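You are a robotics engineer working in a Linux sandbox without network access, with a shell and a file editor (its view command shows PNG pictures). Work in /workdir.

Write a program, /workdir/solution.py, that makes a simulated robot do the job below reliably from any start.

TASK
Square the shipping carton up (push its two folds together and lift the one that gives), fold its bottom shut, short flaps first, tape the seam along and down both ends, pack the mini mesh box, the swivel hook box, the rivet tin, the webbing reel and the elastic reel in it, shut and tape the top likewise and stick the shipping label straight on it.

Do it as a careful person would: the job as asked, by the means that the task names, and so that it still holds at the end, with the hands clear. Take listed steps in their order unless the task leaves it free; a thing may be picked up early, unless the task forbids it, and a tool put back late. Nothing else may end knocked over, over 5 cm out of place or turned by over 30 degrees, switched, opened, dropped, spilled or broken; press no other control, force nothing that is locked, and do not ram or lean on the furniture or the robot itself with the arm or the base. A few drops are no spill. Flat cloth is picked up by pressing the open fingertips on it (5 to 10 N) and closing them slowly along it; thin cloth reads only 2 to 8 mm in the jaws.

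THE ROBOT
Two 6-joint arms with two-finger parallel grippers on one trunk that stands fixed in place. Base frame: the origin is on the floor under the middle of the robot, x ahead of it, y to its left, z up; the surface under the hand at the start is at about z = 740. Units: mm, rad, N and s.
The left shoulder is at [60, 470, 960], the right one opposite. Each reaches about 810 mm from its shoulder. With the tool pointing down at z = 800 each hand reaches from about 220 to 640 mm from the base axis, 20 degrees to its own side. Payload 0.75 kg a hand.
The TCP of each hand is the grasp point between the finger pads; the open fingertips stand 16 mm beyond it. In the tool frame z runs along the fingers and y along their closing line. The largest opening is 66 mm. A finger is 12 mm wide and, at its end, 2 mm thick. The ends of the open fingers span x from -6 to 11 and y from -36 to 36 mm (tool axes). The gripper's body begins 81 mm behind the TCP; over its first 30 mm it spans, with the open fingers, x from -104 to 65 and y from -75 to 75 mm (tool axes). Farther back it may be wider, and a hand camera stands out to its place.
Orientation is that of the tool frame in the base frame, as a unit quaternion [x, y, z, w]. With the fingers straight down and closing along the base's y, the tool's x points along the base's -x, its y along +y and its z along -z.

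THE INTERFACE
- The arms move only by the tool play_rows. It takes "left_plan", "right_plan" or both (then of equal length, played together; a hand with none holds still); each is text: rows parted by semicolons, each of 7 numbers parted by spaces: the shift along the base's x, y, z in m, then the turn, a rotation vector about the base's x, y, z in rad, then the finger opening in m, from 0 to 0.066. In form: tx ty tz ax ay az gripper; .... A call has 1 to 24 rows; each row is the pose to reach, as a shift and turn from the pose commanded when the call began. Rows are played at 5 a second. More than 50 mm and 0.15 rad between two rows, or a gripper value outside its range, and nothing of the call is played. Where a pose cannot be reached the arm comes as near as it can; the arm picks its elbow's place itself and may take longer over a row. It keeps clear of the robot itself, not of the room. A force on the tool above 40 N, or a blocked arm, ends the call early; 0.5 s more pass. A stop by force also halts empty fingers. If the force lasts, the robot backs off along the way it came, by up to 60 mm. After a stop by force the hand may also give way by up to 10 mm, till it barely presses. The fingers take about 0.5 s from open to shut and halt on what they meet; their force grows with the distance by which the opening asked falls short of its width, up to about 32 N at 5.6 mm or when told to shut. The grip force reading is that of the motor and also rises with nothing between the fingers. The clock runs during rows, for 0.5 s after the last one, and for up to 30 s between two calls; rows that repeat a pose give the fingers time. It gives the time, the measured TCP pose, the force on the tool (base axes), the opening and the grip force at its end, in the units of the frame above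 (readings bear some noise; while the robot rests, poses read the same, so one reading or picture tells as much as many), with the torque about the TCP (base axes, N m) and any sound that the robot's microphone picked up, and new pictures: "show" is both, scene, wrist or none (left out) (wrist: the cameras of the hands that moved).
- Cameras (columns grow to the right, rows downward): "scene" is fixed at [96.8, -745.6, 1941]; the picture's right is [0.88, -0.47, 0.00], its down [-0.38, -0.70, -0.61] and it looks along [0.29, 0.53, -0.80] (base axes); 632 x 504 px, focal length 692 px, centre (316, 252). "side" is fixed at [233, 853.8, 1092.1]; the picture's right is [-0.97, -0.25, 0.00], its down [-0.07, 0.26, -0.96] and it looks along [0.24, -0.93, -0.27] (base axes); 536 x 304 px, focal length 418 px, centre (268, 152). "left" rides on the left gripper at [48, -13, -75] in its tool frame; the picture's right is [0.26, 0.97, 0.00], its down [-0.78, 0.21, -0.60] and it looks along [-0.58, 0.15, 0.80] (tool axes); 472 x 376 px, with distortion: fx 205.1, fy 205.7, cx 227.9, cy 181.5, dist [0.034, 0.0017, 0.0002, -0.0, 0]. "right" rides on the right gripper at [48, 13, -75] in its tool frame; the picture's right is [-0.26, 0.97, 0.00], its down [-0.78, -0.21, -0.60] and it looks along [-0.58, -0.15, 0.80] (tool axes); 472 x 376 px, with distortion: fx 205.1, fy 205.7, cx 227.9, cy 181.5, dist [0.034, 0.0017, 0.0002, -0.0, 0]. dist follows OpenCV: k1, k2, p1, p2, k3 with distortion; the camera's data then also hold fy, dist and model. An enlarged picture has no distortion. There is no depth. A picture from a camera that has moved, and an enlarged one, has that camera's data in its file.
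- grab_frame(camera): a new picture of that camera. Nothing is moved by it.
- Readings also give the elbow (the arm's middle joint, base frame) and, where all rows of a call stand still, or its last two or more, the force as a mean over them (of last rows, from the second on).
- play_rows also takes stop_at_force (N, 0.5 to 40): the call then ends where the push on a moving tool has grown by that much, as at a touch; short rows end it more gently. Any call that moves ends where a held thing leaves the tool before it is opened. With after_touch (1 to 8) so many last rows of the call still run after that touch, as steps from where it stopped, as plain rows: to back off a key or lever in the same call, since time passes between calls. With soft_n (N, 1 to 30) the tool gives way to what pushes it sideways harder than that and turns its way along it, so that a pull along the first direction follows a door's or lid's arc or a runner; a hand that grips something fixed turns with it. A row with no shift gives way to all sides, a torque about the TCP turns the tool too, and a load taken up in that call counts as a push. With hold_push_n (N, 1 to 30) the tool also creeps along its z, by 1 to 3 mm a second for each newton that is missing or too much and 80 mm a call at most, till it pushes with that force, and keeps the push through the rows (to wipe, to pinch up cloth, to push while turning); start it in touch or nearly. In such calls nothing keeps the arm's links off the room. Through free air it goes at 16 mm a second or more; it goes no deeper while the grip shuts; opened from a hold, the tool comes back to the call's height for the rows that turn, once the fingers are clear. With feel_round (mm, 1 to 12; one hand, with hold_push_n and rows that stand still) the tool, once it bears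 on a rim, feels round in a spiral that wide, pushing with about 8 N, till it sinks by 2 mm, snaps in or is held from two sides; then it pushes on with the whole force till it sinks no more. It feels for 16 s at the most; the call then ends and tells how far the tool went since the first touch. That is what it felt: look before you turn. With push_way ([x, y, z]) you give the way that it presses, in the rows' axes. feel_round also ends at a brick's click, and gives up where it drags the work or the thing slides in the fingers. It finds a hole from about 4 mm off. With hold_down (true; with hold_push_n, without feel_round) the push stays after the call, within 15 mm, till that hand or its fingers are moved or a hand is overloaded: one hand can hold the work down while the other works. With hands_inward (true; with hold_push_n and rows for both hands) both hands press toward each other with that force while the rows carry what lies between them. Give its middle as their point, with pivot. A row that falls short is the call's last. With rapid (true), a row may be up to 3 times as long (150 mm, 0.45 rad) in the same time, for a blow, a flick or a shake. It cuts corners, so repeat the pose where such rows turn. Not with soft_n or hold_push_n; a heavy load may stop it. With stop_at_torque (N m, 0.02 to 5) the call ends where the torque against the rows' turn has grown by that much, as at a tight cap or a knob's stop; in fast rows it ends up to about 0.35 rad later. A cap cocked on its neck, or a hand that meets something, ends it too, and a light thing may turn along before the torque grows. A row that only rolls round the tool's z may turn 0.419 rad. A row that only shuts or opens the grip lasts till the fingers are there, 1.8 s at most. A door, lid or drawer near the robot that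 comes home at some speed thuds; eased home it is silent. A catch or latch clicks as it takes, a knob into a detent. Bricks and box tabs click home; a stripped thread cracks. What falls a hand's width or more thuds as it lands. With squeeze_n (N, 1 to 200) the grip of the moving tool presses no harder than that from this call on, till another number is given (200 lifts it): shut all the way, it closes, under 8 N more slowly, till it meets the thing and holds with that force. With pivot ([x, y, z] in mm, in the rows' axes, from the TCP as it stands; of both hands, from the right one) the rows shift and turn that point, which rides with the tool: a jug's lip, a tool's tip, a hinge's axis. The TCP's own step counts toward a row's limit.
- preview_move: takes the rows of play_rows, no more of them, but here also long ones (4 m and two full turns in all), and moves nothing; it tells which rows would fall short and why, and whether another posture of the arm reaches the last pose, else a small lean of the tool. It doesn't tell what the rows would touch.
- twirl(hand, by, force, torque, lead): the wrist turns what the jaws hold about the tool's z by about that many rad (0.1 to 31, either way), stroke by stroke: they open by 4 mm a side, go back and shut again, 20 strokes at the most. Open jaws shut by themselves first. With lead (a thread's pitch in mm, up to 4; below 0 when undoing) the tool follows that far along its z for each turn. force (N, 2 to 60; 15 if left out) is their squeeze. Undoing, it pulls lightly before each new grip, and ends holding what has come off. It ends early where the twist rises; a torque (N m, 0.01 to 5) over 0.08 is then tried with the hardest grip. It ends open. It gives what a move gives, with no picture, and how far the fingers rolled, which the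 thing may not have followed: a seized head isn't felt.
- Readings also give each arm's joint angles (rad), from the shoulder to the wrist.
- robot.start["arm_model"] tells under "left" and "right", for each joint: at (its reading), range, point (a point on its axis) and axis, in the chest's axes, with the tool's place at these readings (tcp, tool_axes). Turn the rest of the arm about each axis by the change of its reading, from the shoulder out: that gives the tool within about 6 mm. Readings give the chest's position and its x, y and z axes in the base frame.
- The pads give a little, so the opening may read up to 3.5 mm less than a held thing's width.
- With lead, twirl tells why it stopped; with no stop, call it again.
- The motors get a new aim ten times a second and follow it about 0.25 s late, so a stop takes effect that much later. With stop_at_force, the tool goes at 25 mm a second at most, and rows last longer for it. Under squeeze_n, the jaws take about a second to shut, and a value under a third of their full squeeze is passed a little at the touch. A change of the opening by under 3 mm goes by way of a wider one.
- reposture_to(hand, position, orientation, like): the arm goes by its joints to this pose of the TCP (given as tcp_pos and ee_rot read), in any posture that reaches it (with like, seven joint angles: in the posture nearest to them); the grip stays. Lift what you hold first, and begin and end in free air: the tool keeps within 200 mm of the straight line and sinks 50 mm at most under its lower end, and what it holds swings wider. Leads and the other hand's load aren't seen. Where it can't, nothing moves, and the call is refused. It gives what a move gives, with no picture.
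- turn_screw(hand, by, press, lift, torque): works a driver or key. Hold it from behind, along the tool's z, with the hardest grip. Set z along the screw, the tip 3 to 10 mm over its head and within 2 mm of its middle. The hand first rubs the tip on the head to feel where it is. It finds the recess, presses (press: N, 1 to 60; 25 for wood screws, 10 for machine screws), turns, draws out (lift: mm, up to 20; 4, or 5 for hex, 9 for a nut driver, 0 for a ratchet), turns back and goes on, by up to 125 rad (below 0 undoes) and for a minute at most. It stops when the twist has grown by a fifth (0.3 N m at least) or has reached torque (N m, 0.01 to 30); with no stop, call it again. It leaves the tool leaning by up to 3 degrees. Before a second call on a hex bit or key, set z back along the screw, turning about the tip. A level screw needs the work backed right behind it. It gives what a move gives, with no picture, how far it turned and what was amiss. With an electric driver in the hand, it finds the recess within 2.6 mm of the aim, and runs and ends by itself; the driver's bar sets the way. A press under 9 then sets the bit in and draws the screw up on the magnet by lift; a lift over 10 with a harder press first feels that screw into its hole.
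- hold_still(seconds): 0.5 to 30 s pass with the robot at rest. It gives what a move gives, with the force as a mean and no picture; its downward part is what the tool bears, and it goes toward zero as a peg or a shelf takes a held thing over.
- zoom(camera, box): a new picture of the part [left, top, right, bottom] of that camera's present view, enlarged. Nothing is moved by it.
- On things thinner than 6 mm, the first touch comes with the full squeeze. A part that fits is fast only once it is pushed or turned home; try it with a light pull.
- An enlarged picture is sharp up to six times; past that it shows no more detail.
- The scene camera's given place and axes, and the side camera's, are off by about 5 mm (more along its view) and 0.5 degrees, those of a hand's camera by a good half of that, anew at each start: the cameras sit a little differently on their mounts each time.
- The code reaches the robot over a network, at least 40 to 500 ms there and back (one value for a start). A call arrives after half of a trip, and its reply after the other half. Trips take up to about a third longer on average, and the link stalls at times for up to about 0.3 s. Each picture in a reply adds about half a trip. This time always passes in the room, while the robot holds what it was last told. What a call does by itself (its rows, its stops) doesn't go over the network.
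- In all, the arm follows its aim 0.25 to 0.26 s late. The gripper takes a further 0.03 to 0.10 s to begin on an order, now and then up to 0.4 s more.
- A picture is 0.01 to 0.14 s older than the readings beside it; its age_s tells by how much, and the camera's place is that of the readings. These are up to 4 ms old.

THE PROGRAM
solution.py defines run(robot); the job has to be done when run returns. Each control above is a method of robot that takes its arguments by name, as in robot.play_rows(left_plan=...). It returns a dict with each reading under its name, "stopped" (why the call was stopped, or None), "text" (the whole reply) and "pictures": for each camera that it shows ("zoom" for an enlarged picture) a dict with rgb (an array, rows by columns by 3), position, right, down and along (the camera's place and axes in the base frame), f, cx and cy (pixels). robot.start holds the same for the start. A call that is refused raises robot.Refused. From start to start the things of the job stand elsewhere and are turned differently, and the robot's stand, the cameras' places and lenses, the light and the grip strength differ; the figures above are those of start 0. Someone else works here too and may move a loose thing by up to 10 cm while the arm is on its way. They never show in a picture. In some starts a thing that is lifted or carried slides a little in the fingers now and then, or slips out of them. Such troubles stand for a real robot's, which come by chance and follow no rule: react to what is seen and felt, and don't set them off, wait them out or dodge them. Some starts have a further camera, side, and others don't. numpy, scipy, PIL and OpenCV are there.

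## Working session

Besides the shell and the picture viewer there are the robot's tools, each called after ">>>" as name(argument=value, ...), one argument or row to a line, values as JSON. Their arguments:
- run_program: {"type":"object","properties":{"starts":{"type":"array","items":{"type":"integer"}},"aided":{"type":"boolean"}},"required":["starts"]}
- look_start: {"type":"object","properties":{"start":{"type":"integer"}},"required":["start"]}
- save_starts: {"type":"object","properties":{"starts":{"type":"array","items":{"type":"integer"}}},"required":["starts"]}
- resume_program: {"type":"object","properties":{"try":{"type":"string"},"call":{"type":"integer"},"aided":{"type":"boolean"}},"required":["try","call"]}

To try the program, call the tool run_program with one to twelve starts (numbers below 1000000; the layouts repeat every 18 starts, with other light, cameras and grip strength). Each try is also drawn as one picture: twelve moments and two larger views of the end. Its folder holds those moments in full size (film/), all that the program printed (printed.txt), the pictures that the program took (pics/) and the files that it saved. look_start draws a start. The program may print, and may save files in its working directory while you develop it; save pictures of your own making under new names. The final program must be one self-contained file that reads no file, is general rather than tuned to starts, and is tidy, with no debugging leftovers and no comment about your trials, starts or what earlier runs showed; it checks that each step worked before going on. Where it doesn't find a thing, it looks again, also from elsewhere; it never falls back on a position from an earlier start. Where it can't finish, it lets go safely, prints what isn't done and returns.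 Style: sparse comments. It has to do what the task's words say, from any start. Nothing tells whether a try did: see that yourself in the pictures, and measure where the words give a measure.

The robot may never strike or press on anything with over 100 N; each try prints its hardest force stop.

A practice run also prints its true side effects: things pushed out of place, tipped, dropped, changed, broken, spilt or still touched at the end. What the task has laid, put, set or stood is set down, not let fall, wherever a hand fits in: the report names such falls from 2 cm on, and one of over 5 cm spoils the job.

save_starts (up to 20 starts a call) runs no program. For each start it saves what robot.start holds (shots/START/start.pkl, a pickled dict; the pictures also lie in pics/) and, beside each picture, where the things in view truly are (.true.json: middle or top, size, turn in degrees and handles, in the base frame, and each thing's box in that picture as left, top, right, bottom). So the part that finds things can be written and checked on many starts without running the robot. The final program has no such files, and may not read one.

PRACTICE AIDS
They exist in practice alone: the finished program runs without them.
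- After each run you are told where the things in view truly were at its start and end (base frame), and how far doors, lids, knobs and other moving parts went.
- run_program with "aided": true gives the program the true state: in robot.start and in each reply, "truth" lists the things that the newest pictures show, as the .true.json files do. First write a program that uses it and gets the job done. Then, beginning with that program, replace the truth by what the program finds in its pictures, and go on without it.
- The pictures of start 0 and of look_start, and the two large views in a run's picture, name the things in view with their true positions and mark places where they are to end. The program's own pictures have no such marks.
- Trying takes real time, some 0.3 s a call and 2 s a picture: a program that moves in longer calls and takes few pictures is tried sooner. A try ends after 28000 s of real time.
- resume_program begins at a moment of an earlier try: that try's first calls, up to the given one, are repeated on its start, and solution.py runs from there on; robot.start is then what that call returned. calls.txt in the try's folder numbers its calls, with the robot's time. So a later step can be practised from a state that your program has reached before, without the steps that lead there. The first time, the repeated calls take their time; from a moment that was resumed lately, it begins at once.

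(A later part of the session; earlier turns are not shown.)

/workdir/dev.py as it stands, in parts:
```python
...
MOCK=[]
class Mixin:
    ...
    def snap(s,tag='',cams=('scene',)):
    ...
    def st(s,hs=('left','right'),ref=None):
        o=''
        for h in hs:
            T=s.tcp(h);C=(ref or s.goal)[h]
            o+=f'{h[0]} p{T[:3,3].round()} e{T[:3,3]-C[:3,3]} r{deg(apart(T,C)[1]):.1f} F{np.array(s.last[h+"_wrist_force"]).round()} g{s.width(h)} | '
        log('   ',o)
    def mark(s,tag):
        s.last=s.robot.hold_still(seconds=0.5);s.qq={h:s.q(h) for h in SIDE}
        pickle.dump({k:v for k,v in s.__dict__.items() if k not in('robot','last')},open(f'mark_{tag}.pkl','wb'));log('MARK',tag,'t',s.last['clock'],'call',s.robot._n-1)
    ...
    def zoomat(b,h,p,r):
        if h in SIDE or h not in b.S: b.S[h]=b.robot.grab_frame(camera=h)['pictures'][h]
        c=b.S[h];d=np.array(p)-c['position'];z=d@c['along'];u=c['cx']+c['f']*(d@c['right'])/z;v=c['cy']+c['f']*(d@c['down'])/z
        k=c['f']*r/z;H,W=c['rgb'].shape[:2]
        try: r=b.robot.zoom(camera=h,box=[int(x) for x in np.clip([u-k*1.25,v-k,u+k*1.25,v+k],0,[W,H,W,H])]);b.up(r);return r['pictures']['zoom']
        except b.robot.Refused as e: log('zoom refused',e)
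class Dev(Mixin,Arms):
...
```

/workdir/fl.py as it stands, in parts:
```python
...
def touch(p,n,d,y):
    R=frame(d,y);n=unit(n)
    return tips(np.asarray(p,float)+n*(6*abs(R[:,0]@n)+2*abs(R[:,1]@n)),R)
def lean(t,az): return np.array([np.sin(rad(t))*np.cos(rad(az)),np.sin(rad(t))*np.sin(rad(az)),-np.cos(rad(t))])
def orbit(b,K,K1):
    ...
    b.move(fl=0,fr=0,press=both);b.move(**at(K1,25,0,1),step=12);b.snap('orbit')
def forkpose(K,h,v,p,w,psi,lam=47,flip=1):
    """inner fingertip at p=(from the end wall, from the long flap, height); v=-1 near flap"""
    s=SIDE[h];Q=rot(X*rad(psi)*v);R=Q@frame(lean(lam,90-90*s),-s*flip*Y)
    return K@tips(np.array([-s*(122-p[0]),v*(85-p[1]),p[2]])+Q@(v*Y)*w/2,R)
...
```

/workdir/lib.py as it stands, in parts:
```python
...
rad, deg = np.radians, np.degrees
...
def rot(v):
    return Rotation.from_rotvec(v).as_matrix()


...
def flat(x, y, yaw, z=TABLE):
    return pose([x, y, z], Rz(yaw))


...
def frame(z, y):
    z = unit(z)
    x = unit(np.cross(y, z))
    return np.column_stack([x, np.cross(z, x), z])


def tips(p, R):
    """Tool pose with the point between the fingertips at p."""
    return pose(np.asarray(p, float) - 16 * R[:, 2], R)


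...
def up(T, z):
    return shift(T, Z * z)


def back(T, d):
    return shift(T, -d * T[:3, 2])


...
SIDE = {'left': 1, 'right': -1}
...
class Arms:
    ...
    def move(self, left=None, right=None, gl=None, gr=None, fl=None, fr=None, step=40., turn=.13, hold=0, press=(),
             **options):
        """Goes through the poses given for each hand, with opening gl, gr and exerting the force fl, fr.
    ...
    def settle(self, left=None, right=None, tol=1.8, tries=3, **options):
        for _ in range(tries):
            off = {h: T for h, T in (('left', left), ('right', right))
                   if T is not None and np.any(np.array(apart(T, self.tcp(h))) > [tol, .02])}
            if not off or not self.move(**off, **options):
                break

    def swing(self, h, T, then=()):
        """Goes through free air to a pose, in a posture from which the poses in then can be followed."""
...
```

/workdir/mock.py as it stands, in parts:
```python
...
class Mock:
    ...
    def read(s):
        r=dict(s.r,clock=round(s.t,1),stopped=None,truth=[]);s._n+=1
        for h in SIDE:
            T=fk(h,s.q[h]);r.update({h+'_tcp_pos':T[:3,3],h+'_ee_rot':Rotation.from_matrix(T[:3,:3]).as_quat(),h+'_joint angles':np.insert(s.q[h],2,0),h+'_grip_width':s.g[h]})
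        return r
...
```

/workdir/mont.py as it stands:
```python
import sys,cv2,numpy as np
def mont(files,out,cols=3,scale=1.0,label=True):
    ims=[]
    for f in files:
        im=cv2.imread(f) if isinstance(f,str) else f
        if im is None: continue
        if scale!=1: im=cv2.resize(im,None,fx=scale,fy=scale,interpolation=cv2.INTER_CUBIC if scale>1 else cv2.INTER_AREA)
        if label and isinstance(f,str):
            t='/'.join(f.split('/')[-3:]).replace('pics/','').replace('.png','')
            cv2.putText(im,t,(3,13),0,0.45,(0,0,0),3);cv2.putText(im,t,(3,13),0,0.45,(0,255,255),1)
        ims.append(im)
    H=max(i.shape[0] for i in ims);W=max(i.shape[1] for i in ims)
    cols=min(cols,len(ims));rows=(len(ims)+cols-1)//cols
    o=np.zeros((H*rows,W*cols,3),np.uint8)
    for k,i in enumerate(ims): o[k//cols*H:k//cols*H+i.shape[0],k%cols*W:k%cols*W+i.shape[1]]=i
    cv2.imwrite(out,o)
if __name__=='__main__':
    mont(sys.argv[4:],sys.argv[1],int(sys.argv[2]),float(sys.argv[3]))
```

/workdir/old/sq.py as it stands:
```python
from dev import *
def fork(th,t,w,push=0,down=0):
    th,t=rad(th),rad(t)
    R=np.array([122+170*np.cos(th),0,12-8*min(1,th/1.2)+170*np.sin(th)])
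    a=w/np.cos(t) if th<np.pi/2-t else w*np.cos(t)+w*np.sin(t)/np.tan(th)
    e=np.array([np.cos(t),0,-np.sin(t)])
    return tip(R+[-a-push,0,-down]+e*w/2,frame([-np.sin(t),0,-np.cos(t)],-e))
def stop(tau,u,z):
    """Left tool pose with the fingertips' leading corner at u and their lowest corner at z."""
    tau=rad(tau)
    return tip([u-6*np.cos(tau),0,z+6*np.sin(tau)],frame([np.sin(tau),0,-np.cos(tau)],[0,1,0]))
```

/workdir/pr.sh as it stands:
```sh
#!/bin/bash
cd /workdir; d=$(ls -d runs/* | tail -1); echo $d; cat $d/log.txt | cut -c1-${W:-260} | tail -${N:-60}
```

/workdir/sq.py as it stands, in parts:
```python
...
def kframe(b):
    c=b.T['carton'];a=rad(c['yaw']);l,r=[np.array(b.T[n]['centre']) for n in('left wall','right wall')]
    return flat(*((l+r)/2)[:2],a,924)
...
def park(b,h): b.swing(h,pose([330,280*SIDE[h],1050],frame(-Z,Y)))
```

```bash
cd /workdir && cat src/a_geom.py src/b_motion.py && cat dev.py sq.py
```

```text
"""Squares a flat carton, tapes its bottom, packs it, tapes its top and labels it."""
import cv2
import numpy as np
from scipy.optimize import least_squares
from scipy.spatial.transform import Rotation

TABLE = 740.
X, Y, Z = np.eye(3)
rad, deg = np.radians, np.degrees
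norm, inv = np.linalg.norm, np.linalg.inv


class Failed(Exception):
    pass


# ---------------------------------------------------------------- geometry

def unit(v):
    return np.asarray(v, float) / norm(v)


def rot(v):
    return Rotation.from_rotvec(v).as_matrix()


def rotvec(R):
    return Rotation.from_matrix(R[:3, :3]).as_rotvec()


def Ry(a):
    c, s = np.cos(a), np.sin(a)
    return np.array([[c, 0, s], [0, 1, 0], [-s, 0, c]])


def Rz(a):
    c, s = np.cos(a), np.sin(a)
    return np.array([[c, -s, 0], [s, c, 0], [0, 0, 1]])


def wrap(a, period=2 * np.pi):
    return (a + period / 2) % period - period / 2


def pose(p=(0, 0, 0), R=np.eye(3)):
    T = np.eye(4)
    T[:3, :3], T[:3, 3] = R, p
    return T


def flat(x, y, yaw, z=TABLE):
    return pose([x, y, z], Rz(yaw))


def heading(T):
    return np.arctan2(T[1, 0], T[0, 0])


def apply(T, P):
    return np.asarray(P, float) @ T[:3, :3].T + T[:3, 3]


def frame(z, y):
    z = unit(z)
    x = unit(np.cross(y, z))
    return np.column_stack([x, np.cross(z, x), z])


def tips(p, R):
    """Tool pose with the point between the fingertips at p."""
    return pose(np.asarray(p, float) - 16 * R[:, 2], R)


def shift(T, d):
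    return pose(T[:3, 3] + d, T[:3, :3])


def up(T, z):
    return shift(T, Z * z)


def back(T, d):
    return shift(T, -d * T[:3, 2])


def apart(A, B):
    return norm(B[:3, 3] - A[:3, 3]), norm(rotvec(B[:3, :3] @ A[:3, :3].T))


def blend(A, B, t):
    return pose(A[:3, 3] + t * (B[:3, 3] - A[:3, 3]), rot(t * rotvec(B[:3, :3] @ A[:3, :3].T)) @ A[:3, :3])


# ---------------------------------------------------------------- kinematics

SIDE = {'left': 1, 'right': -1}
LIMITS = np.array([[-3.05, 3.05], [-1.815, 1.22], [0.035, 3.107], [-3.05, 3.05], [-1.83, 2.2], [-3.05, 3.05]])
UPPER, FORE, HAND, CRANK = 305.9, 300., 200., 0.1974


def shoulder(h):
    return np.array([60, 470 * SIDE[h], 960.])


def links(h, q):
    """Elbow, wrist and tool pose at the joint angles q."""
    s = -SIDE[h]
    A = Rz(s * q[0])
    elbow = shoulder(h) + A @ Ry(q[1] + CRANK)[:, 2] * UPPER
    B = A @ Ry(q[1] + q[2])
    wrist = elbow + B[:, 2] * FORE
    R = B @ Rz(s * q[3]) @ Ry(q[4]) @ Rz(s * q[5])
    return elbow, wrist, pose(wrist + R[:, 2] * HAND, R)


def fk(h, q):
    return links(h, q)[2]


def ik(h, T, near=(0, 0, 0, 0, 1, 0)):
    s = -SIDE[h]
    d = T[:3, 3] - T[:3, 2] * HAND - shoulder(h)
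    n = norm(d)
    if not 60 < n < UPPER + FORE - 1:
        return None
    turn, lean = np.arctan2(d[1], d[0]), np.arctan2(np.hypot(d[0], d[1]), d[2])
    a = lean - np.arccos((UPPER ** 2 + n * n - FORE ** 2) / (2 * UPPER * n))
    f = lean + np.arccos((FORE ** 2 + n * n - UPPER ** 2) / (2 * FORE * n))
    M = (Rz(turn) @ Ry(f)).T @ T[:3, :3]
    both = [np.array([s * turn, a - CRANK, f - a + CRANK, s * np.arctan2(k * M[1, 2], k * M[0, 2]),
                      k * np.arccos(np.clip(M[2, 2], -1, 1)), s * np.arctan2(k * M[2, 1], -k * M[2, 0])]) for k in (1, -1)]
    return min(both, key=lambda q: np.abs(q - near)[3:5].sum())


def ease(h, q):
    """How far a posture is from the joint limits, full stretch and a straight wrist (rad)."""
    if q is None:
        return -1.
    return min((q - LIMITS[:, 0]).min(), (LIMITS[:, 1] - q).min(), q[2] - CRANK - .2, abs(q[4]) - .15)


def trace(h, q, poses):
    """The last posture and the least ease on the straight way through these poses."""
    worst, last = 9., fk(h, q)
    for T in poses:
        d, a = apart(last, T)
        n = int(max(d / 30, a / .12)) + 1
        for i in range(n):
            nxt = ik(h, blend(last, T, (i + 1) / n), q)
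            if nxt is None or np.abs(nxt - q).max() > 1:
                return q, -1.
            q, worst = nxt, min(worst, ease(h, nxt))
        last = T
    return q, worst


def posture(h, poses, near=(0, 0, 0, 0, 1, 0)):
    """The better wrist posture to begin this path in, and the least ease along the path."""
    q = ik(h, poses[0], near)
    if q is None:
        return None, -1.
    other = np.r_[q[:3], wrap(q[3] + np.pi), -q[4], wrap(q[5] + np.pi)]
    return max(((p, trace(h, p, poses)[1]) for p in (q, other)), key=lambda c: min(c[1], .1))


def jacobian(h, q):
    """Shift (mm) and turn of the TCP for each joint's turn."""
    T = fk(h, q)
    moved = [fk(h, q + 1e-5 * e) for e in np.eye(6)]
    return np.array([np.r_[M[:3, 3] - T[:3, 3], rotvec(M @ inv(T))] for M in moved]).T / 1e-5


# ---------------------------------------------------------------- motion

def friction(h, q):
    """How far each joint trails its command (rad)."""
    reach = norm((links(h, q)[1] - shoulder(h))[:2])
    return np.array([2.2, 1 + .029 * reach, 7, 3.5, 3.2, 2.4]) / 1000


def give(h, q, force):
    """How far each joint yields while the fingertips exert this force (rad)."""
    if not np.any(force):
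        return np.zeros(6)
    wrench = np.r_[force, np.cross(fk(h, q)[:3, 2] * 16, force)]
    return jacobian(h, q).T @ wrench / np.array([70, 250, 220, 55, 60, 10]) / 1000


class Arms:
    """Moves the hands by absolute poses and makes up for the joints' friction."""

    def __init__(self, robot):
        self.robot, self.last = robot, robot.start
        self.grip = {h: min(66., self.width(h)) for h in SIDE}
        self.rest()

    def rest(self):
        self.cmd = {h: self.tcp(h) for h in SIDE}
        self.goal = dict(self.cmd)
        self.drag = {h: np.zeros(6) for h in SIDE}
        self.force = {h: np.zeros(3) for h in SIDE}

    def tcp(self, h):
        return pose(self.last[h + '_tcp_pos'], Rotation.from_quat(self.last[h + '_ee_rot']).as_matrix())

    def q(self, h):
        return np.delete(self.last[h + '_joint angles'], 2)

    def width(self, h):
        return self.last[h + '_grip_width']

    def lag(self, h):
        return self.tcp(h)[:3, 3] - self.goal[h][:3, 3]

    def play(self, rows, grips, **options):
        fine, last = [], self.cmd
        for row in rows:
            n = 1 + int(max(max(d / 48, a / .145) for d, a in (apart(last[h], T) for h, T in row.items())))
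            fine += [{h: blend(last[h], T, (i + 1) / n) for h, T in row.items()} for i in range(n)]
            last = row
        for part in np.array_split(fine, (len(fine) + 23) // 24):
            plans = {h + '_plan': ';'.join(' '.join('%.5f' % v for v in np.r_[
                (row[h][:3, 3] - self.cmd[h][:3, 3]) / 1000, rotvec(row[h] @ inv(self.cmd[h])), grips[h] / 1000])
                for row in part) for h in grips}
            self.last = self.robot.play_rows(**plans, **options)
            self.grip.update(grips)
            if self.last['stopped']:
                self.rest()
                return False
            self.cmd = {**self.cmd, **part[-1]}
        return True

    def move(self, left=None, right=None, gl=None, gr=None, fl=None, fr=None, step=40., turn=.13, hold=0, press=(),
             **options):
        """Goes through the poses given for each hand, with opening gl, gr and exerting the force fl, fr.
        The hands named in press are meant to end short of their poses."""
        paths, grips, forces = {}, {}, {}
        for h, T, g, f in (('left', left, gl, fl), ('right', right, gr, fr)):
            if T is not None or g is not None or f is not None:
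                paths[h] = T if isinstance(T, list) else [self.goal[h] if T is None else T]
                grips[h] = self.grip[h] if g is None else g
                forces[h] = f if isinstance(f, list) else [self.force[h] if f is None else f * np.ones(3)]
        before = {h: self.q(h) for h in paths}
        last = {h: (self.goal[h], self.force[h]) for h in paths}
        q = {h: ik(h, self.goal[h], before[h]) for h in paths}
        q = {h: before[h] if q[h] is None else q[h] for h in paths}
        drag, rows = dict(self.drag), []
        for k in range(max(map(len, [*paths.values(), *forces.values()]))):
            nxt = {h: (paths[h][min(k, len(paths[h]) - 1)], forces[h][min(k, len(forces[h]) - 1)]) for h in paths}
            n = 1 + int(max(max(*np.divide(apart(last[h][0], nxt[h][0]), [step, turn]), norm(nxt[h][1] - last[h][1]) / 3)
                            for h in paths) - 1e-3)
            for t in np.arange(1, n + 1) / n:
                row = {}
                for h in paths:
                    new = ik(h, blend(last[h][0], nxt[h][0], t), q[h])
                    if new is None or np.abs(new - q[h]).max() > 2 or (new < LIMITS[:, 0]).any() or (new > LIMITS[:, 1]).any():
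                        raise Failed('the %s hand cannot reach %s' % (h, nxt[h][0][:3, 3].round()))
                    drag[h] = np.clip(drag[h] + (new - q[h]) / .002, -1, 1)
                    load = give(h, new, last[h][1] + t * (nxt[h][1] - last[h][1]))
                    q[h], row[h] = new, fk(h, new + drag[h] * friction(h, new) + load)
                rows.append(row)
            last = nxt
        if not self.play(rows + rows[-1:] * hold, grips, **options):
            return False
        self.drag = drag
        for h in paths:
            self.goal[h], self.force[h] = last[h]
            if h not in press and not self.force[h].any():
                self.anchor(h, before[h])
        return True

    def anchor(self, h, before):
        """Takes the commanded pose anew from the readings, as relative moves drift."""
        q = self.q(h)
        band, aim = friction(h, q), ik(h, self.cmd[h], q)
        drag = self.drag[h] if aim is None else np.clip((aim - q) / band, -1, 1)
        slid = (np.abs(self.drag[h]) == 1) & (np.abs(q - before) > .004)
        self.drag[h] = np.where(slid, self.drag[h], drag)
        self.cmd[h], self.goal[h] = fk(h, q + self.drag[h] * band), self.tcp(h)

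    def settle(self, left=None, right=None, tol=1.8, tries=3, **options):
        for _ in range(tries):
            off = {h: T for h, T in (('left', left), ('right', right))
                   if T is not None and np.any(np.array(apart(T, self.tcp(h))) > [tol, .02])}
            if not off or not self.move(**off, **options):
                break

    def swing(self, h, T, then=()):
        """Goes through free air to a pose, in a posture from which the poses in then can be followed."""
        q, least = trace(h, self.q(h), [T, *then])
        start, best = posture(h, [T, *then], self.q(h))
        if best < 0:
            raise Failed('the %s hand cannot reach %s' % (h, T[:3, 3].round()))
        if least > min(.02, best - .01):
            return self.move(**{h: T})
        before = self.q(h)
        self.last = self.robot.reposture_to(hand=h, position=list(T[:3, 3]), like=list(np.insert(start, 2, 0)),
                                            orientation=list(Rotation.from_matrix(T[:3, :3]).as_quat()))
        if self.last['stopped']:
            self.rest()
            return False
        self.cmd[h], self.drag[h] = T, np.sign(start - before)
        self.anchor(h, before)
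        return True
import os,pickle,traceback
os.system('python3 /workdir/build.py') if not os.environ.get('NOBUILD') and os.getcwd()=='/workdir' else None
from lib import *
import lib
np.set_printoptions(precision=1,suppress=True,linewidth=200)
def log(*a): print(*a,file=open('log.txt','a'))
def cframe(c): return flat(*c['centre'][:2],rad(c['yaw']))
MOCK=[]
class Mixin:
    def devinit(s):
        s.watch=['carton'];s.T={};s.S={};s.up(s.robot.start)
        if s.robot.start['clock']>1:
            d=pickle.load(open('/workdir/resume.pkl','rb'));T=s.T;s.__dict__.update(d);s.T={**s.T,**T};log('resumed')
    def up(s,r):
        s.now={t['name'].replace('shipping carton ','').replace('shipping ',''):t for t in r.get('truth') or []};s.T.update(s.now)
    def snap(s,tag='',cams=('scene',)):
        seen={}
        for c in cams: s.up(s.robot.grab_frame(camera=c));seen.update(s.now)
        s.now=seen;o=f'[{tag}] t={s.last["clock"]} '
        for n,t in sorted(seen.items()):
            if 'now' in t:
                if 'flap' not in n or abs(t['now'])>1.5: o+=''.join(w[0] for w in n.split()).upper()+f'={t["now"]:.0f} '
            elif n in s.watch: o+=f'{n}{np.array(t.get("centre",t.get("top"))).astype(int)}y{t.get("yaw")}t{t.get("tilt")} '
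        log(o)
    def st(s,hs=('left','right'),ref=None):
        o=''
        for h in hs:
            T=s.tcp(h);C=(ref or s.goal)[h]
            o+=f'{h[0]} p{T[:3,3].round()} e{T[:3,3]-C[:3,3]} r{deg(apart(T,C)[1]):.1f} F{np.array(s.last[h+"_wrist_force"]).round()} g{s.width(h)} | '
        log('   ',o)
    def mark(s,tag):
        s.last=s.robot.hold_still(seconds=0.5);s.qq={h:s.q(h) for h in SIDE}
        pickle.dump({k:v for k,v in s.__dict__.items() if k not in('robot','last')},open(f'mark_{tag}.pkl','wb'));log('MARK',tag,'t',s.last['clock'],'call',s.robot._n-1)
    def play(s,*a,**k):
        ok=super().play(*a,**k)
        if not ok: log('STOP',s.last['clock'],str(s.last['stopped'])[:120])
        elif any(apart(s.tcp(h),s.cmd[h])[1]>.12 for h in a[1]) or 'short' in s.last.get('text','')[:400]: log('OFF',s.last.get('text','')[:330])
        return ok
    def zoomat(b,h,p,r):
        if h in SIDE or h not in b.S: b.S[h]=b.robot.grab_frame(camera=h)['pictures'][h]
        c=b.S[h];d=np.array(p)-c['position'];z=d@c['along'];u=c['cx']+c['f']*(d@c['right'])/z;v=c['cy']+c['f']*(d@c['down'])/z
        k=c['f']*r/z;H,W=c['rgb'].shape[:2]
        try: r=b.robot.zoom(camera=h,box=[int(x) for x in np.clip([u-k*1.25,v-k,u+k*1.25,v+k],0,[W,H,W,H])]);b.up(r);return r['pictures']['zoom']
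        except b.robot.Refused as e: log('zoom refused',e)
class Dev(Mixin,Arms):
    def __init__(s,robot): super().__init__(robot);s.devinit()
def guard(f):
    def run(robot):
        try: f(robot)
        except Exception: log(traceback.format_exc()[-900:])
    return run
def gun_truth(g,R0):
    d=unit(np.array(g['centre'])-g['handles'][0]);e=unit([93,17,0])
    f=lambda r:np.r_[(rot(r)@R0)@e-d,np.arccos((rot(r)@R0)[2,2])-np.radians(g['tilt']),0.05*r]
    R=rot(least_squares(f,np.zeros(3)).x)@R0
    return pose(np.array(g['centre'])+R@[141.5,-50.5,0],R)
from dev import *
both=('left','right')
def corner(s,t,u,z):
    """s=+1 pushes toward +u (left hand); the inner corner of the tip is at u,z"""
    t=rad(t);R=frame([s*np.sin(t),0,-np.cos(t)],[0,s,0])
    return tips(np.array([u,0,z])+6*R[:,0],R)
def square(b,C,C1,tl=20,tr=18,h=10,P=16):
    u=C[:3,0]
    l0,r0=C@corner(1,tl,-130,12*np.sin(rad(tl))),C@corner(-1,tr,300,12*np.sin(rad(tr)))
    b.move(left=[up(l0,60),up(l0,18)],right=[up(r0,60),up(r0,18)],gl=0,gr=0);b.settle(left=up(l0,18),right=up(r0,18))
    b.move(left=up(l0,-7),right=up(r0,-6),step=6,press=both)
    dr,dl=b.lag('right')[2]-6,b.lag('left')[2]-7;log('table',dl,dr)
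    L=lambda C,t,z=0:up(C@corner(1,t,-130,12*np.sin(rad(t))+z),dl);R=lambda C,t,u,z:up(C@corner(-1,t,u,z),dr)
    b.move(left=L(C,tl),right=R(C,tr,300,h),fl=-4*Z,step=6);b.settle(right=R(C,tr,300,h),tol=.8)
    b.move(right=R(C,tr,274,h),step=6,press=both)
    b.move(right=R(C,tr,280,h),fl=P*u-6*Z,fr=-P*u)
    b.move(right=R(C,tr,276,h+35),fr=-P*.7*u,fl=P*.7*u-6*Z,step=6);b.snap('lift')
    top=lambda th:np.array([110+170*np.cos(rad(th)),4+168*np.sin(rad(th))])
    def at(C,th,tl,z=0,down=4):
        p=top(th);d=C[:3,:3]@unit([p[0]+130,0,p[1]-4])
        return dict(left=L(C,tl,z),right=R(C,18+th*.2,*p),fl=8.5*(d if z else C[:3,0])-down*Z,fr=-8.5*d)
    def go(*rows,**k): b.move(**{n:[r[n] for r in rows] for n in rows[0]},**k);b.st()
    go(at(C,30,24),at(C,45,28),step=12);b.snap(45)
    go(at(C,45,28,3,0),*[at(blend(C,C1,t),45,28,3,0) for t in (.33,.67,1)],at(C1,45,30),step=15);b.snap('shift')
    go(at(C1,60,38),at(C1,75,45),at(C1,88,48),step=12);b.snap(88)
    F=lambda g,f:C1[:3,:3]@(f*np.array([-np.sin(rad(g)),0,-np.cos(rad(g))]))
    b.move(right=R(C1,30,*top(92)),fr=F(25,13),fl=0,left=L(C1,48,3),press=both);b.st();b.snap('over')
    b.move(left=[shift(L(C1,48,20),-60*C1[:3,0]),shift(L(C1,20,150),-170*C1[:3,0])]);b.st();b.snap('alone')
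    for th,g,f in ((105,20,10),(125,10,7),(146,0,6)):
        b.move(right=R(C1,20,*top(th)),fr=F(g,f),step=12);b.st(['right']);b.snap(th)
    b.robot.hold_still(seconds=10);b.snap('held')
    b.move(right=[R(C1,20,*top(th)) for th in (130,115,100)]+[R(C1,20,130,210)],fr=[F(10,4),F(15,3),F(15,1),np.zeros(3)],step=15);b.snap('rel')
def grip(T,s,t,p=(0,0,0),out=0):
    """hand s on an end wall; T: x along u, closing line along y; tilt t about the closing line"""
    R=frame([s*np.cos(rad(t)),0,-np.sin(rad(t))],[0,s,0])
    return T@tips(np.array([-s*(122+out),0,0])+p,R)
def pinch(K,h,z,t,flip,out=0):
    """K carton frame (x long, z to top); closing line along K.z or K.y"""
    pass
def hands(M,t,out=0):
    """M: x along u, y = closing line, origin pinch centre. t: tilt"""
    o={}
    for h,s in SIDE.items():
        R=frame([s*np.cos(rad(t)),0,-np.sin(rad(t))],[0,s,0])
        o[h]=M@tips([-s*(120+6*abs(np.sin(rad(t)))+out),0,0],R)
    return o
def rollx(a): return pose(R=rot(X*rad(a)))
def duo(b,rows,f,**k):
    return b.move(left=[hands(*r)['left'] for r in rows],right=[hands(*r)['right'] for r in rows],fl=[f*r[0][:3,0] for r in rows],fr=[-f*r[0][:3,0] for r in rows],**k)
def stand(b,C,C1):
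    M0=C@pose([0,0,132])@rollx(-90)
    b.move(right=shift(up(b.tcp('right'),30),60*C[:3,0]))
    for h,T in hands(up(M0,90),0,60).items(): b.swing(h,T)
    duo(b,[(M0,0,25)],0,gl=52,gr=52);b.settle(**hands(M0,0,25));b.st()
    duo(b,[(M0,0,0)],0,step=10,press=both);duo(b,[(M0,0,0)],5);b.st();b.snap('pinched')
    M1=C1@pose([0,45,136]);rows=[]
    for a in range(0,91,15):
        M=blend(C,M1,a/90);M[2,3]=TABLE+np.sin(rad(a))*136+np.cos(rad(a))*132+15
        rows.append((M@rollx(-90-a),-30*a/90))
    duo(b,rows,5,step=20);b.st();b.snap('up')
    M1=M1@rollx(180)
    duo(b,[(up(M1,-3),-30)],5,step=6);b.st();b.snap('down')
    duo(b,[(up(M1,-3),-30)],0,press=both);duo(b,[(up(M1,-3),-30,25)],0,step=15);b.snap('rel')
    return M1
def down(t,s,d):
    """tool down, leaning t toward direction d (unit), closing line s"""
    return frame(np.sin(rad(t))*np.asarray(d)-np.cos(rad(t))*Z,s)
def kframe(b):
    c=b.T['carton'];a=rad(c['yaw']);l,r=[np.array(b.T[n]['centre']) for n in('left wall','right wall')]
    return flat(*((l+r)/2)[:2],a,924)
def short(b,K,h,end=135):
    """K: origin at crease level centre, x along length toward right hand"""
    s=SIDE[h];rows=[]
    for a,r in ((-15,74),(0,74),(20,68),(45,56),(70,42),(90,33),(115,30),(end,30)):
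        t=np.interp(a,[0,90,140],[35,20,5]);A=rad(a);n=np.array([-s*np.cos(A),0,np.sin(A)])
        rows.append(K@corner(s,t,*(np.array([-s*116+s*r*np.sin(A),0,r*np.cos(A)])+n*4+(s*X*11*np.clip((a-45)/45,0,1)))[[0,2]]))
    b.swing(h,up(rows[0],50));b.move(**{h:rows[:4],'g'+h[0]:0},step=15);b.snap(h);b.move(**{h:rows[4:]},step=15,press=both);b.st([h]);b.snap(h)
    b.robot.hold_still(seconds=5)
    b.move(**{h:[rows[-2],rows[-3],up(rows[-3],110)]},step=20);b.snap('rel')
def long(b,K,h,v,end=88):
    """v=+1 far flap"""
    s=SIDE[h];rows=[]
    for a,r in ((-15,76),(0,76),(20,72),(45,64),(70,58),(end,55)):
        A=rad(a);p=np.array([-s*40,v*(85-r*np.sin(A)),4+r*np.cos(A)])+4*np.array([0,v*np.cos(A),np.sin(A)])
        rows.append(K@tips(p+Z*3,frame([s*.6,-v*.1,-.8],[0,s,0])))
    b.swing(h,up(rows[0],50));b.move(**{h:rows,'g'+h[0]:0},step=15,press=both);b.st([h]);b.snap(h)
    b.robot.hold_still(seconds=5)
    b.move(**{h:[rows[-2],rows[-3],up(rows[-3],50)]},step=20);b.snap('rel')
def park(b,h): b.swing(h,pose([330,280*SIDE[h],1050],frame(-Z,Y)))
```

>>> resume_program(
  try="runs/038_start13",
  call=55,
  aided=true,
)

```text
start 13: the program ran to its end; ended at 109 s after 29 calls; force stops 0; side effects: none; picture: runs/050_start13/film.png
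truly, at the start (base frame, mm): shipping carton middle [465.0, 38.0, 742.0], turned -100.0 degrees; mini mesh box middle [406.0, 343.0, 762.0], turned 97.0 degrees; shipping carton inside top [421.0, 46.0, 828.0], turned -100.0 degrees; swivel hook box middle [496.0, 309.0, 757.0], turned 97.0 degrees; rivet tin middle [484.0, 410.0, 756.0], turned 97.0 degrees; webbing reel middle [583.0, 314.0, 759.0], turned 97.0 degrees; elastic reel middle [571.0, 413.0, 765.0], turned 97.0 degrees; shipping label middle [672.0, -316.0, 815.0], turned -122.0 degrees; picking tray middle [496.0, 354.0, 746.0], turned 97.0 degrees; shipping carton back bottom flap middle [342.0, -112.0, 752.0], turned to 0.0 degrees (shut 90.0, open 0.0); shipping carton front bottom flap middle [373.0, 55.0, 742.0], turned to 0.0 degrees (shut 90.0, open 0.0); shipping carton back wall middle [435.0, -129.0, 752.0], turned to 178.0 degrees (shut 90.0, open 0.0); shipping carton left bottom flap middle [383.0, 89.0, 749.0], turned to 0.0 degrees (shut 90.0, open 0.0); shipping carton left wall middle [471.0, 73.0, 749.0], turned to 2.0 degrees (shut 90.0, open 0.0); shipping carton left top flap middle [560.0, 57.0, 749.0], turned to 0.0 degrees (shut 90.0, open 0.0); shipping carton back top flap middle [527.0, -146.0, 752.0], turned to 0.0 degrees (shut 90.0, open 0.0)
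truly, at the end (base frame, mm): shipping carton middle [342.0, 5.0, 876.0], turned -76.0 degrees; mini mesh box middle [406.0, 343.0, 762.0], turned 97.0 degrees; shipping carton inside top [427.0, 26.0, 921.0], turned -76.0 degrees; swivel hook box middle [496.0, 309.0, 757.0], turned 97.0 degrees; rivet tin middle [484.0, 410.0, 756.0], turned 97.0 degrees; webbing reel middle [583.0, 314.0, 759.0], turned 97.0 degrees; elastic reel middle [571.0, 413.0, 765.0], turned 97.0 degrees; shipping label middle [672.0, -316.0, 815.0], turned -122.0 degrees; shipping carton left bottom flap middle [407.0, 105.0, 940.0], turned to 67.1 degrees (shut 90.0, open 0.0); shipping carton back bottom flap middle [506.0, 43.0, 970.0], turned to 7.8 degrees (shut 90.0, open 0.0); shipping carton right bottom flap middle [447.0, -52.0, 932.0], turned to 78.2 degrees (shut 90.0, open 0.0); shipping carton front bottom flap middle [345.0, 6.0, 970.0], turned to 4.0 degrees (shut 90.0, open 0.0); shipping carton left wall middle [398.0, 143.0, 876.0], turned to 89.1 degrees (shut 90.0, open 0.0); shipping carton right wall middle [456.0, -93.0, 876.0], turned to 89.1 degrees (shut 90.0, open 0.0); shipping carton back wall middle [512.0, 45.0, 876.0], turned to 90.9 degrees (shut 90.0, open 0.0); shipping carton left top flap middle [398.0, 143.0, 787.0], turned to 0.0 degrees (shut 90.0, open 0.0)
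truly, parts that move: shipping carton back bottom flap turns from 90 (shut) to 0 (open) degrees: 0 at the start, 0 to 28 on the way, 7.8 at the end; shipping carton front bottom flap turns from 90 (shut) to 0 (open) degrees: 0 at the start, -2.3 to 31.5 on the way, 4 at the end; shipping carton back wall turns from 90 (shut) to 0 (open) degrees: 178 at the start, 87.9 to 178 on the way, 90.9 at the end; shipping carton left bottom flap turns from 90 (shut) to 0 (open) degrees: 0 at the start, 0 to 99.9 on the way, 67.1 at the end; shipping carton left wall turns from 90 (shut) to 0 (open) degrees: 2 at the start, 2 to 92.1 on the way, 89.1 at the end; shipping carton left top flap turns from 90 (shut) to 0 (open) degrees: 0 at the start, 0 to 0 on the way, 0 at the end; shipping carton back top flap turns from 90 (shut) to 0 (open) degrees: 0 at the start, 0 to 3.8 on the way, 3.8 at the end; shipping carton right bottom flap turns from 90 (shut) to 0 (open) degrees: -0 at the start, -0 to 110.2 on the way, 78.2 at the end
```

```bash
cd /workdir && ./pr.sh; ls runs/050_start13/pics; cat last.sh; ./last.sh 'scene|zoom' 12 4 0.7
```

```text
runs/050_start13
resumed
[] t=77.3 carton[332  -1 876]y-89.0t90 LW=92 RW=92 
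[s0] t=86.2 BW=88 carton[332  -1 876]y-89.0t90 LW=92 RW=92 
    l p[415.  84. 931.] e[-2.9 -2.1  4.1] r0.8 F[ 2. -1.  7.] g64.1 | r p[419. -79. 933.] e[-1.7  1.5  6. ] r0.8 F[1. 2. 6.] g64.0 | 
[short] t=90.2 BW=88 carton[331  -1 876]y-89.0t90 LBF=100 LW=92 RBF=109 RW=92 
[over] t=93.5 BW=88 carton[333  -2 876]y-89.0t90 LBF=50 LW=92 RBF=55 RW=92 
    l p[504.  81. 932.] e[-0.8 -1.2  6.3] r0.9 F[ 2. -1.  5.] g64.1 | r p[346. -73. 959.] e[12.8  2.8 34.1] r5.0 F[ -2. -10.  30.] g63.7 | 
[in] t=95.9 BTF=4 BW=89 carton[339   0 876]y-89.0t90 FBF=2 LBF=96 LW=91 RBF=76 RW=91 
    l p[496.  72. 950.] e[-0.9 -1.6  7.6] r1.2 F[ 8. -5.  0.] g64.1 | r p[349. -68. 958.] e[ 7.3 -0.2 15.5] r2.5 F[-5. -7. 12.] g63.5 | 
[(28, 20)] t=97.9 BW=92 carton[336   7 876]y-89.0t90 FBF=22 LBF=94 LW=88 RBF=99 RW=88 
    l p[494.  73. 956.] e[8.8 7.3 8.5] r1.6 F[ 9. -4.  2.] g64.2 | r p[356. -61. 954.] e[ 3.8 -1.9  5.7] r1.5 F[-6. -6.  4.] g64.0 | 
[(28, 45)] t=99.6 BBF=8 BW=92 carton[332   8 876]y-89.0t90 FBF=20 FTF=2 LBF=92 LW=88 RBF=110 RW=88 
    l p[492.  76. 958.] e[18.3 15.2  7.8] r3.5 F[14. -2.  0.] g64.4 | r p[360. -54. 955.] e[-4.6  1.2  4.7] r4.2 F[-11.  -9.   6.] g63.8 | 
[(32, 62)] t=100.8 BBF=14 BW=92 carton[330   8 876]y-88.0t90 FBF=29 FTF=2 LBF=90 LW=88 RBF=106 RW=88 
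    l p[482.  84. 962.] e[24.5 22.8  3.3] r3.5 F[12. -1. -2.] g64.4 | r p[369. -48. 959.] e[-12.2   6.6   0.5] r3.1 F[-13.  -7.   3.] g63.8 | 
[(48, 62)] t=102.1 BBF=16 BW=92 carton[332   4 876]y-82.0t90 FBF=30 LBF=88 LW=88 RBF=99 RW=88 
    l p[461.  78. 969.] e[20.2 17.7  4. ] r2.4 F[12. -2. -2.] g64.1 | r p[382. -47. 960.] e[-15.3   7.3  -5. ] r4.1 F[-13.  -7.  -1.] g64.9 | 
[(64, 62)] t=103.4 BBF=28 BW=92 carton[340   1 876]y-78.0t90 FBF=32 LBF=88 LW=88 RBF=99 RW=88 
[out] t=108.3 BBF=8 BW=91 carton[342   5 876]y-76.0t90 FBF=4 LBF=67 LW=89 RBF=78 RW=89 
MARK fk t 109.4 call 29
071_scene.json
071_scene.png
077_scene.json
077_scene.png
079_scene.json
079_scene.png
081_scene.json
081_scene.png
083_scene.json
083_scene.png
085_scene.json
085_scene.png
087_scene.json
087_scene.png
089_scene.json
089_scene.png
091_scene.json
091_scene.png
093_scene.json
093_scene.png
094_scene.json
094_scene.png
095_zoom.json
095_zoom.png
098_scene.json
098_scene.png
#!/bin/bash
# usage: last.sh glob n cols scale
cd /workdir; d=${D:-$(ls -d runs/* | tail -1)}; python3 mont.py v/a.png ${3:-3} ${4:-1} $(ls $d/pics/*.png | grep -v 000_ | grep -E "${1:-.}" | tail -${2:-9})
```

View /workdir/v/a.png

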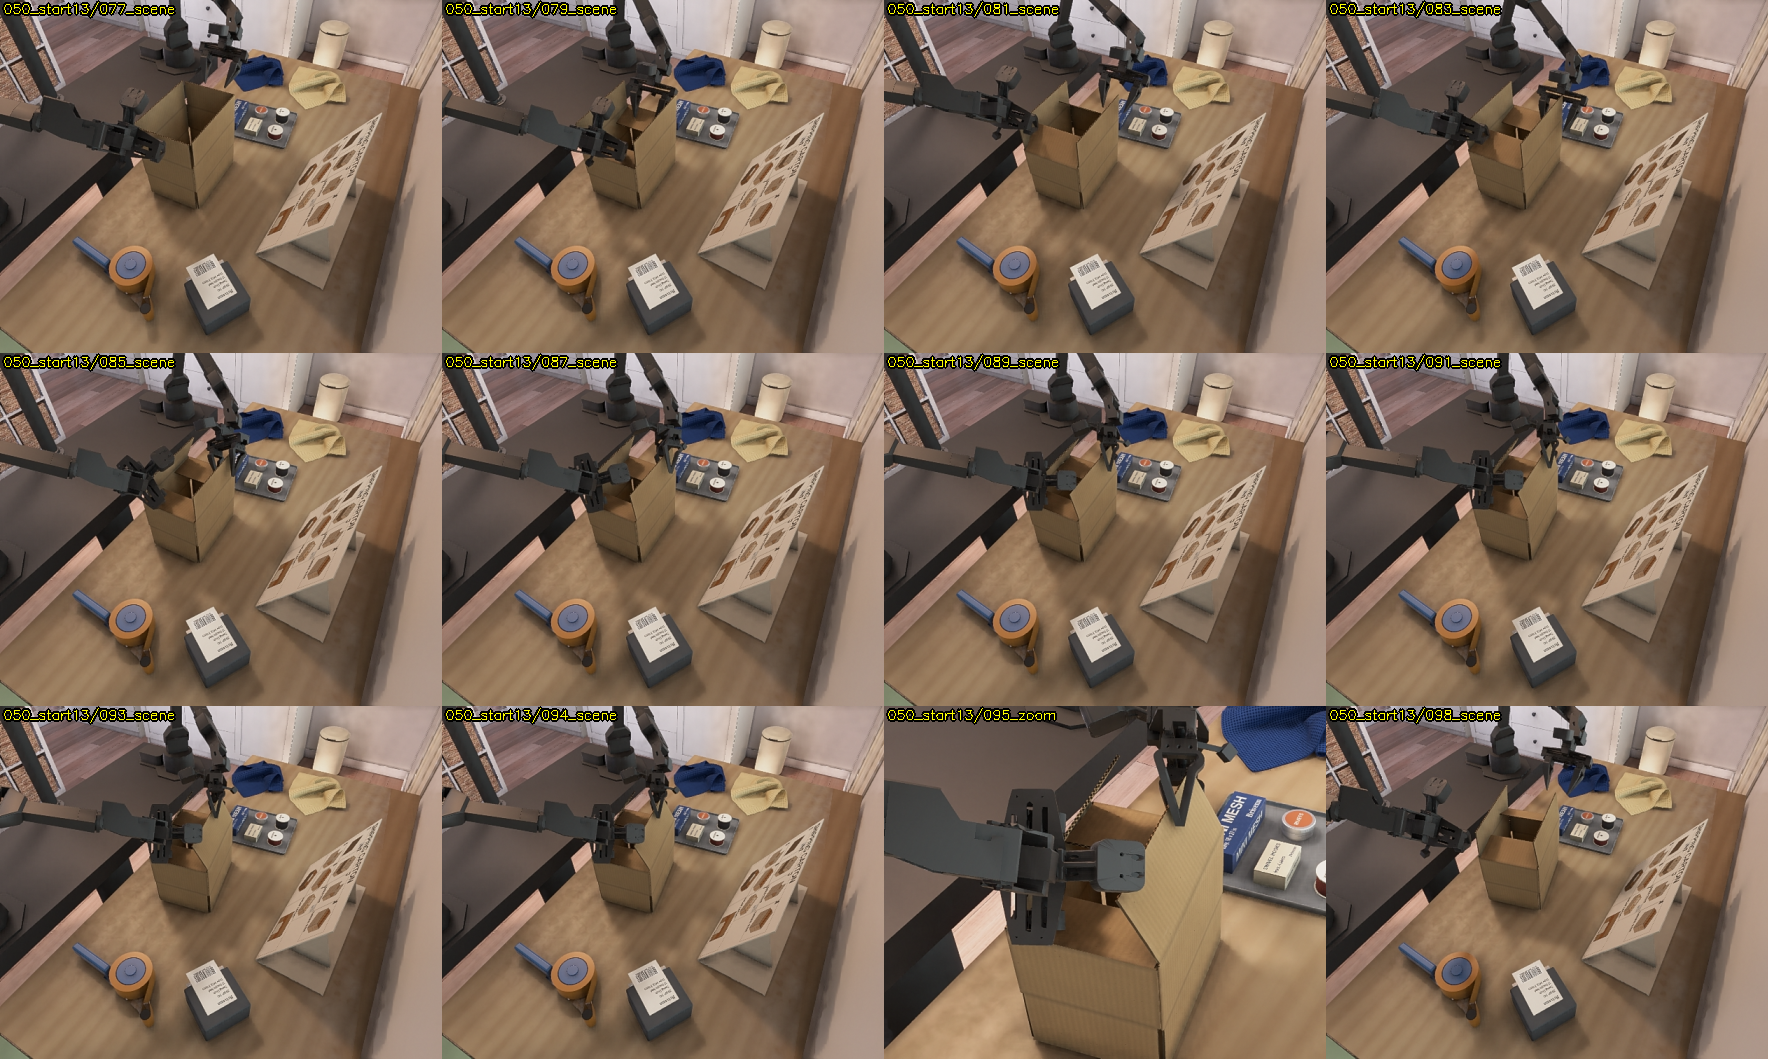

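```bash
cd /workdir && cp fl.py old/fl_fork.py
python3 - <<'E'
s=open('fl.py').read()
s=s[:s.index('def forkpose')]
s+='''def poke(K,h,x,z,lam=8,beta=20,y=32):
    s=SIDE[h];R=rot(X*rad(beta))@frame(lean(lam,90-90*s),X)
    return K@tips([-s*(122-x),y,z],R)
def shorts(b,K,deep=(34,-46)):
    pts=[(-30,72),(-6,72),(18,68),(38,52),(42,24),(38,0),deep]
    P={h:[poke(K,h,x,z,y=y) for (x,z),y in zip(pts,(10,10,10,15,28,32,32))] for h in both}
    for h in both: b.swing(h,up(P[h][0],30),P[h])
    b.move(**{h:P[h][0] for h in both},gl=0,gr=0);b.settle(**{h:P[h][0] for h in both});b.snap('s0')
    b.move(**P,step=10,press=both);b.st();b.snap('short')
    b.move(**{h:[poke(K,h,42,0),poke(K,h,42,50),poke(K,h,0,110)] for h in both},step=20);b.snap('rest')
def longpath(K,h,u,w=0):
    s=SIDE[h];rows=[]
    for a,r in ((-18,72),(0,72),(25,70),(40,66),(55,63),(72,61),(90,58)):
        A=rad(a);n=np.array([0,s*np.cos(A),np.sin(A)]);p=np.array([u,s*(87-r*np.sin(A)),4+r*np.cos(A)])+2*n
        rows.append(K@(touch(p-Y*w/2,n,lean(42,0),Y) if h=='left' else touch(p,n,lean(42,100),X)))
    return rows
def longs(b,K,u=-20):
    L,R=longpath(K,'left',u,54),longpath(K,'right',u)
    b.move(**{h:[back(b.goal[h],20),up(back(b.goal[h],20),140)] for h in both})
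    b.swing('left',up(L[0],50),L);b.swing('right',up(R[0],50),R)
    b.move(left=L[0],right=R[0],gl=54,gr=0);b.settle(left=L[0],right=R[0]);b.snap('l0')
    b.move(left=L[1:3],right=R[1:3],step=8,press=both);b.st();b.snap('broken')
    b.move(right=R[3:],left=L[2],step=10,press=both);b.st();b.snap('near')
    b.move(left=L[3:],step=10,press=both);b.move(fl=-7*Z);b.st();b.snap('far')
    b.move(right=back(b.goal['right'],100));b.snap('hold');b.st();b.zoomat('scene',K[:3,3],200)
'''
open('fl.py','w').write(s)
E
cat > solution.py <<'E'
import sys
sys.path.insert(0,'/workdir')
from fl import *
@guard
def run(robot):
    b=Dev(robot)
    park(b,'right');b.snap()
    K=kframe(b);shorts(b,K)
    b.mark('sh')
    b.move(**{h:poke(K,h,-60,110) for h in both})
    K=kframe(b);K1=flat(380,-45,rad(-35),924);orbit(b,K,K1)
    b.mark('or')
    K=K1 if MOCK else kframe(b);longs(b,K)
    b.mark('lo')
E
python3 mock.py; cat mock.py | head -70
```

```text
  reposture left [ 0.1  0.2 -0.3 -0.1 -0.3 -3. ]
  reposture right [ 0.2  0.3 -0.3 -0.2 -0.3 -3. ]
  reposture left [-0.4 -0.   0.4 -1.9 -2.4  3.8]
  ! fl.py 10 {'lease': -29}
  reposture right [-0.4 -0.1  0.4  1.3 -0.1  3.8]
  ! fl.py 40 {'hands': 2}
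  ! fl.py 40 {'hands': 2}
  ! fl.py 41 {'hands': 21}
t 108 calls 41
"""python3 mock.py [script] : dry run with an ideal robot; truth comes from script's fake(b,tag) if any"""
import sys,os,pickle,importlib.util,itertools
os.chdir('/workdir');sys.path.insert(0,'/workdir')
import dev
from lib import *
from scipy.spatial import cKDTree
import hand
HP={h:hand.rest(h,14) for h in SIDE}
def body(h,q,g):
    e,w,T=links(h,q)
    return apply(T,HP[h]),apply(T,np.vstack([hand.finger(s,g)[::5] for s in(1,-1)])),np.linspace(e,w,12)
class Mock:
    class Refused(Exception): pass
    def __init__(s,start):
        s.start=s.r=dict(start);s._n=0;s.q={h:np.delete(start[h+'_joint angles'],2) for h in SIDE};s.g={h:66 for h in SIDE};s.T={h:fk(h,s.q[h]) for h in SIDE};s.cmd=dict(s.T);s.t=start['clock'];s.start=s.read()
    def read(s):
        r=dict(s.r,clock=round(s.t,1),stopped=None,truth=[]);s._n+=1
        for h in SIDE:
            T=fk(h,s.q[h]);r.update({h+'_tcp_pos':T[:3,3],h+'_ee_rot':Rotation.from_matrix(T[:3,:3]).as_quat(),h+'_joint angles':np.insert(s.q[h],2,0),h+'_grip_width':s.g[h]})
        return r
    def check(s,w):
        B={h:body(h,s.q[h],s.g[h]) for h in SIDE}
        d=min(cKDTree(np.vstack(B['left'][:2])).query(np.vstack(B['right'][:2]))[0].min(),cKDTree(B['left'][2]).query(np.vstack(B['right']))[0].min()-30,cKDTree(B['right'][2]).query(np.vstack(B['left']))[0].min()-30)
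        w['hands']=min(w.get('hands',999),d)
        for h in SIDE:
            P=B[h][0];w[h[0]+'plat']=min(w.get(h[0]+'plat',999),np.maximum(P[:,0]-170,P[:,2]-833).min())
            w[h[0]+'low']=min(w.get(h[0]+'low',999),P[:,2].min()-786);w[h[0]+'ease']=min(w.get(h[0]+'ease',999),ease(h,s.q[h])*200)
    def warn(s,w):
        w={k:round(v) for k,v in w.items() if v<22}
        if w:
            import traceback;f=[x for x in traceback.extract_stack() if not x.filename.endswith(('lib.py','mock.py','dev.py'))][-1]
            print('  !',os.path.basename(f.filename),f.lineno,w)
    def play_rows(s,left_plan=None,right_plan=None,**k):
        P={h:np.array([[float(x) for x in r.split()] for r in p.split(';')]) for h,p in (('left',left_plan),('right',right_plan)) if p};w={};c=dict(s.cmd)
        for i in range(len(list(P.values())[0])):
            for h,p in P.items():
                T=pose(c[h][:3,3]+p[i,:3]*1000,rot(p[i,3:6])@c[h][:3,:3]);q=ik(h,T,s.q[h]);s.cmd[h]=T;s.g[h]=p[i,6]*1000
                if q is None: print('  ! unreachable',h);continue
                f=friction(h,q);s.q[h]=np.clip(s.q[h],q-f,q+f)
            s.check(w);s.t+=.2
        s.t+=.8;s.warn(w);return s.read()
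    def reposture_to(s,hand,position,orientation,like):
        T=pose(position,Rotation.from_quat(orientation).as_matrix());q=ik(hand,T,np.delete(like,2));q0=s.q[hand];w={}
        print('  reposture',hand,np.round(q-q0,1))
        for t in np.linspace(0,1,15): s.q[hand]=q0+t*(q-q0);s.check(w)
        s.cmd[hand]=T;s.t+=4;s.warn(w);return s.read()
    def hold_still(s,seconds): s.t+=seconds;return s.read()
    def grab_frame(s,camera): return s.read()
    def zoom(s,camera,box): return dict(s.read(),pictures={'zoom':None})
if __name__=='__main__':
    sp=importlib.util.spec_from_file_location('sol',sys.argv[1] if len(sys.argv)>1 else '/workdir/solution.py')
    dev.log=lambda *a: print(*a) if 'Traceback' in str(a[0]) or 'File' in str(a[0]) or os.environ.get('V') else None
    dev.MOCK.append(1)
    m=importlib.util.module_from_spec(sp);sp.loader.exec_module(m)
    st=pickle.load(open('shots/13/start.pkl','rb'));os.chdir('/tmp')
    if not os.environ.get('FRESH'):
        d=pickle.load(open('/workdir/resume.pkl','rb'));st['clock']=50
        for h in SIDE: st[h+'_joint angles']=np.insert(d['qq'][h] if 'qq' in d else ik(h,d['goal'][h]),2,0)
    r=Mock(st);m.run(r);print('t',round(r.t),'calls',r._n)
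```

```bash
cd /workdir && sed -n '10p;39,41p' fl.py && python3 - <<'E'
s=open('fl.py').read()
s=s.replace("b.move(**{h:[back(b.goal[h],20),up(back(b.goal[h],20),140)] for h in both})\n    b.swing('left',up(L[0],50),L);b.swing('right',up(R[0],50),R)","b.move(**{h:[back(b.goal[h],20),up(back(b.goal[h],50),140)] for h in both})\n    b.swing('right',up(R[0],50),R);b.swing('left',up(L[0],50),L)")
open('fl.py','w').write(s)
E
python3 mock.py
```

```text
    for h in both: b.swing(h,at(K,60,130,0)[h],[at(K,0,0,0)[h],at(K1,0,0,1)[h]])
    b.move(right=R[3:],left=L[2],step=10,press=both);b.st();b.snap('near')
    b.move(left=L[3:],step=10,press=both);b.move(fl=-7*Z);b.st();b.snap('far')
    b.move(right=back(b.goal['right'],100));b.snap('hold');b.st();b.zoomat('scene',K[:3,3],200)
  reposture left [ 0.1  0.2 -0.3 -0.1 -0.3 -3. ]
  reposture right [ 0.2  0.3 -0.3 -0.2 -0.3 -3. ]
  reposture left [-0.4 -0.   0.4 -1.9 -2.4  3.8]
  ! fl.py 10 {'lease': -29}
  reposture right [-0.4 -0.1  0.4  1.3 -0.1  3.8]
  ! fl.py 40 {'hands': 2}
  ! fl.py 40 {'hands': 2}
  ! fl.py 41 {'hands': 21}
t 108 calls 41
```

```bash
cd /workdir && python3 - <<'E'
s=open('fl.py').read()
s=s.replace("        A=rad(a);n=np.array([0,s*np.cos(A)","        if s<0: r-=max(0,a-25)/65*22\n        A=rad(a);n=np.array([0,s*np.cos(A)")
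open('fl.py','w').write(s)
E
python3 mock.py
```

```text
  reposture left [ 0.1  0.2 -0.3 -0.1 -0.3 -3. ]
  reposture right [ 0.2  0.3 -0.3 -0.2 -0.3 -3. ]
  reposture left [-0.4 -0.   0.4 -1.9 -2.4  3.8]
  ! fl.py 10 {'lease': -29}
  reposture right [-0.4 -0.1  0.4  1.3 -0.1  3.8]
  ! fl.py 41 {'hands': 19}
  ! fl.py 41 {'hands': 18}
t 108 calls 41
```

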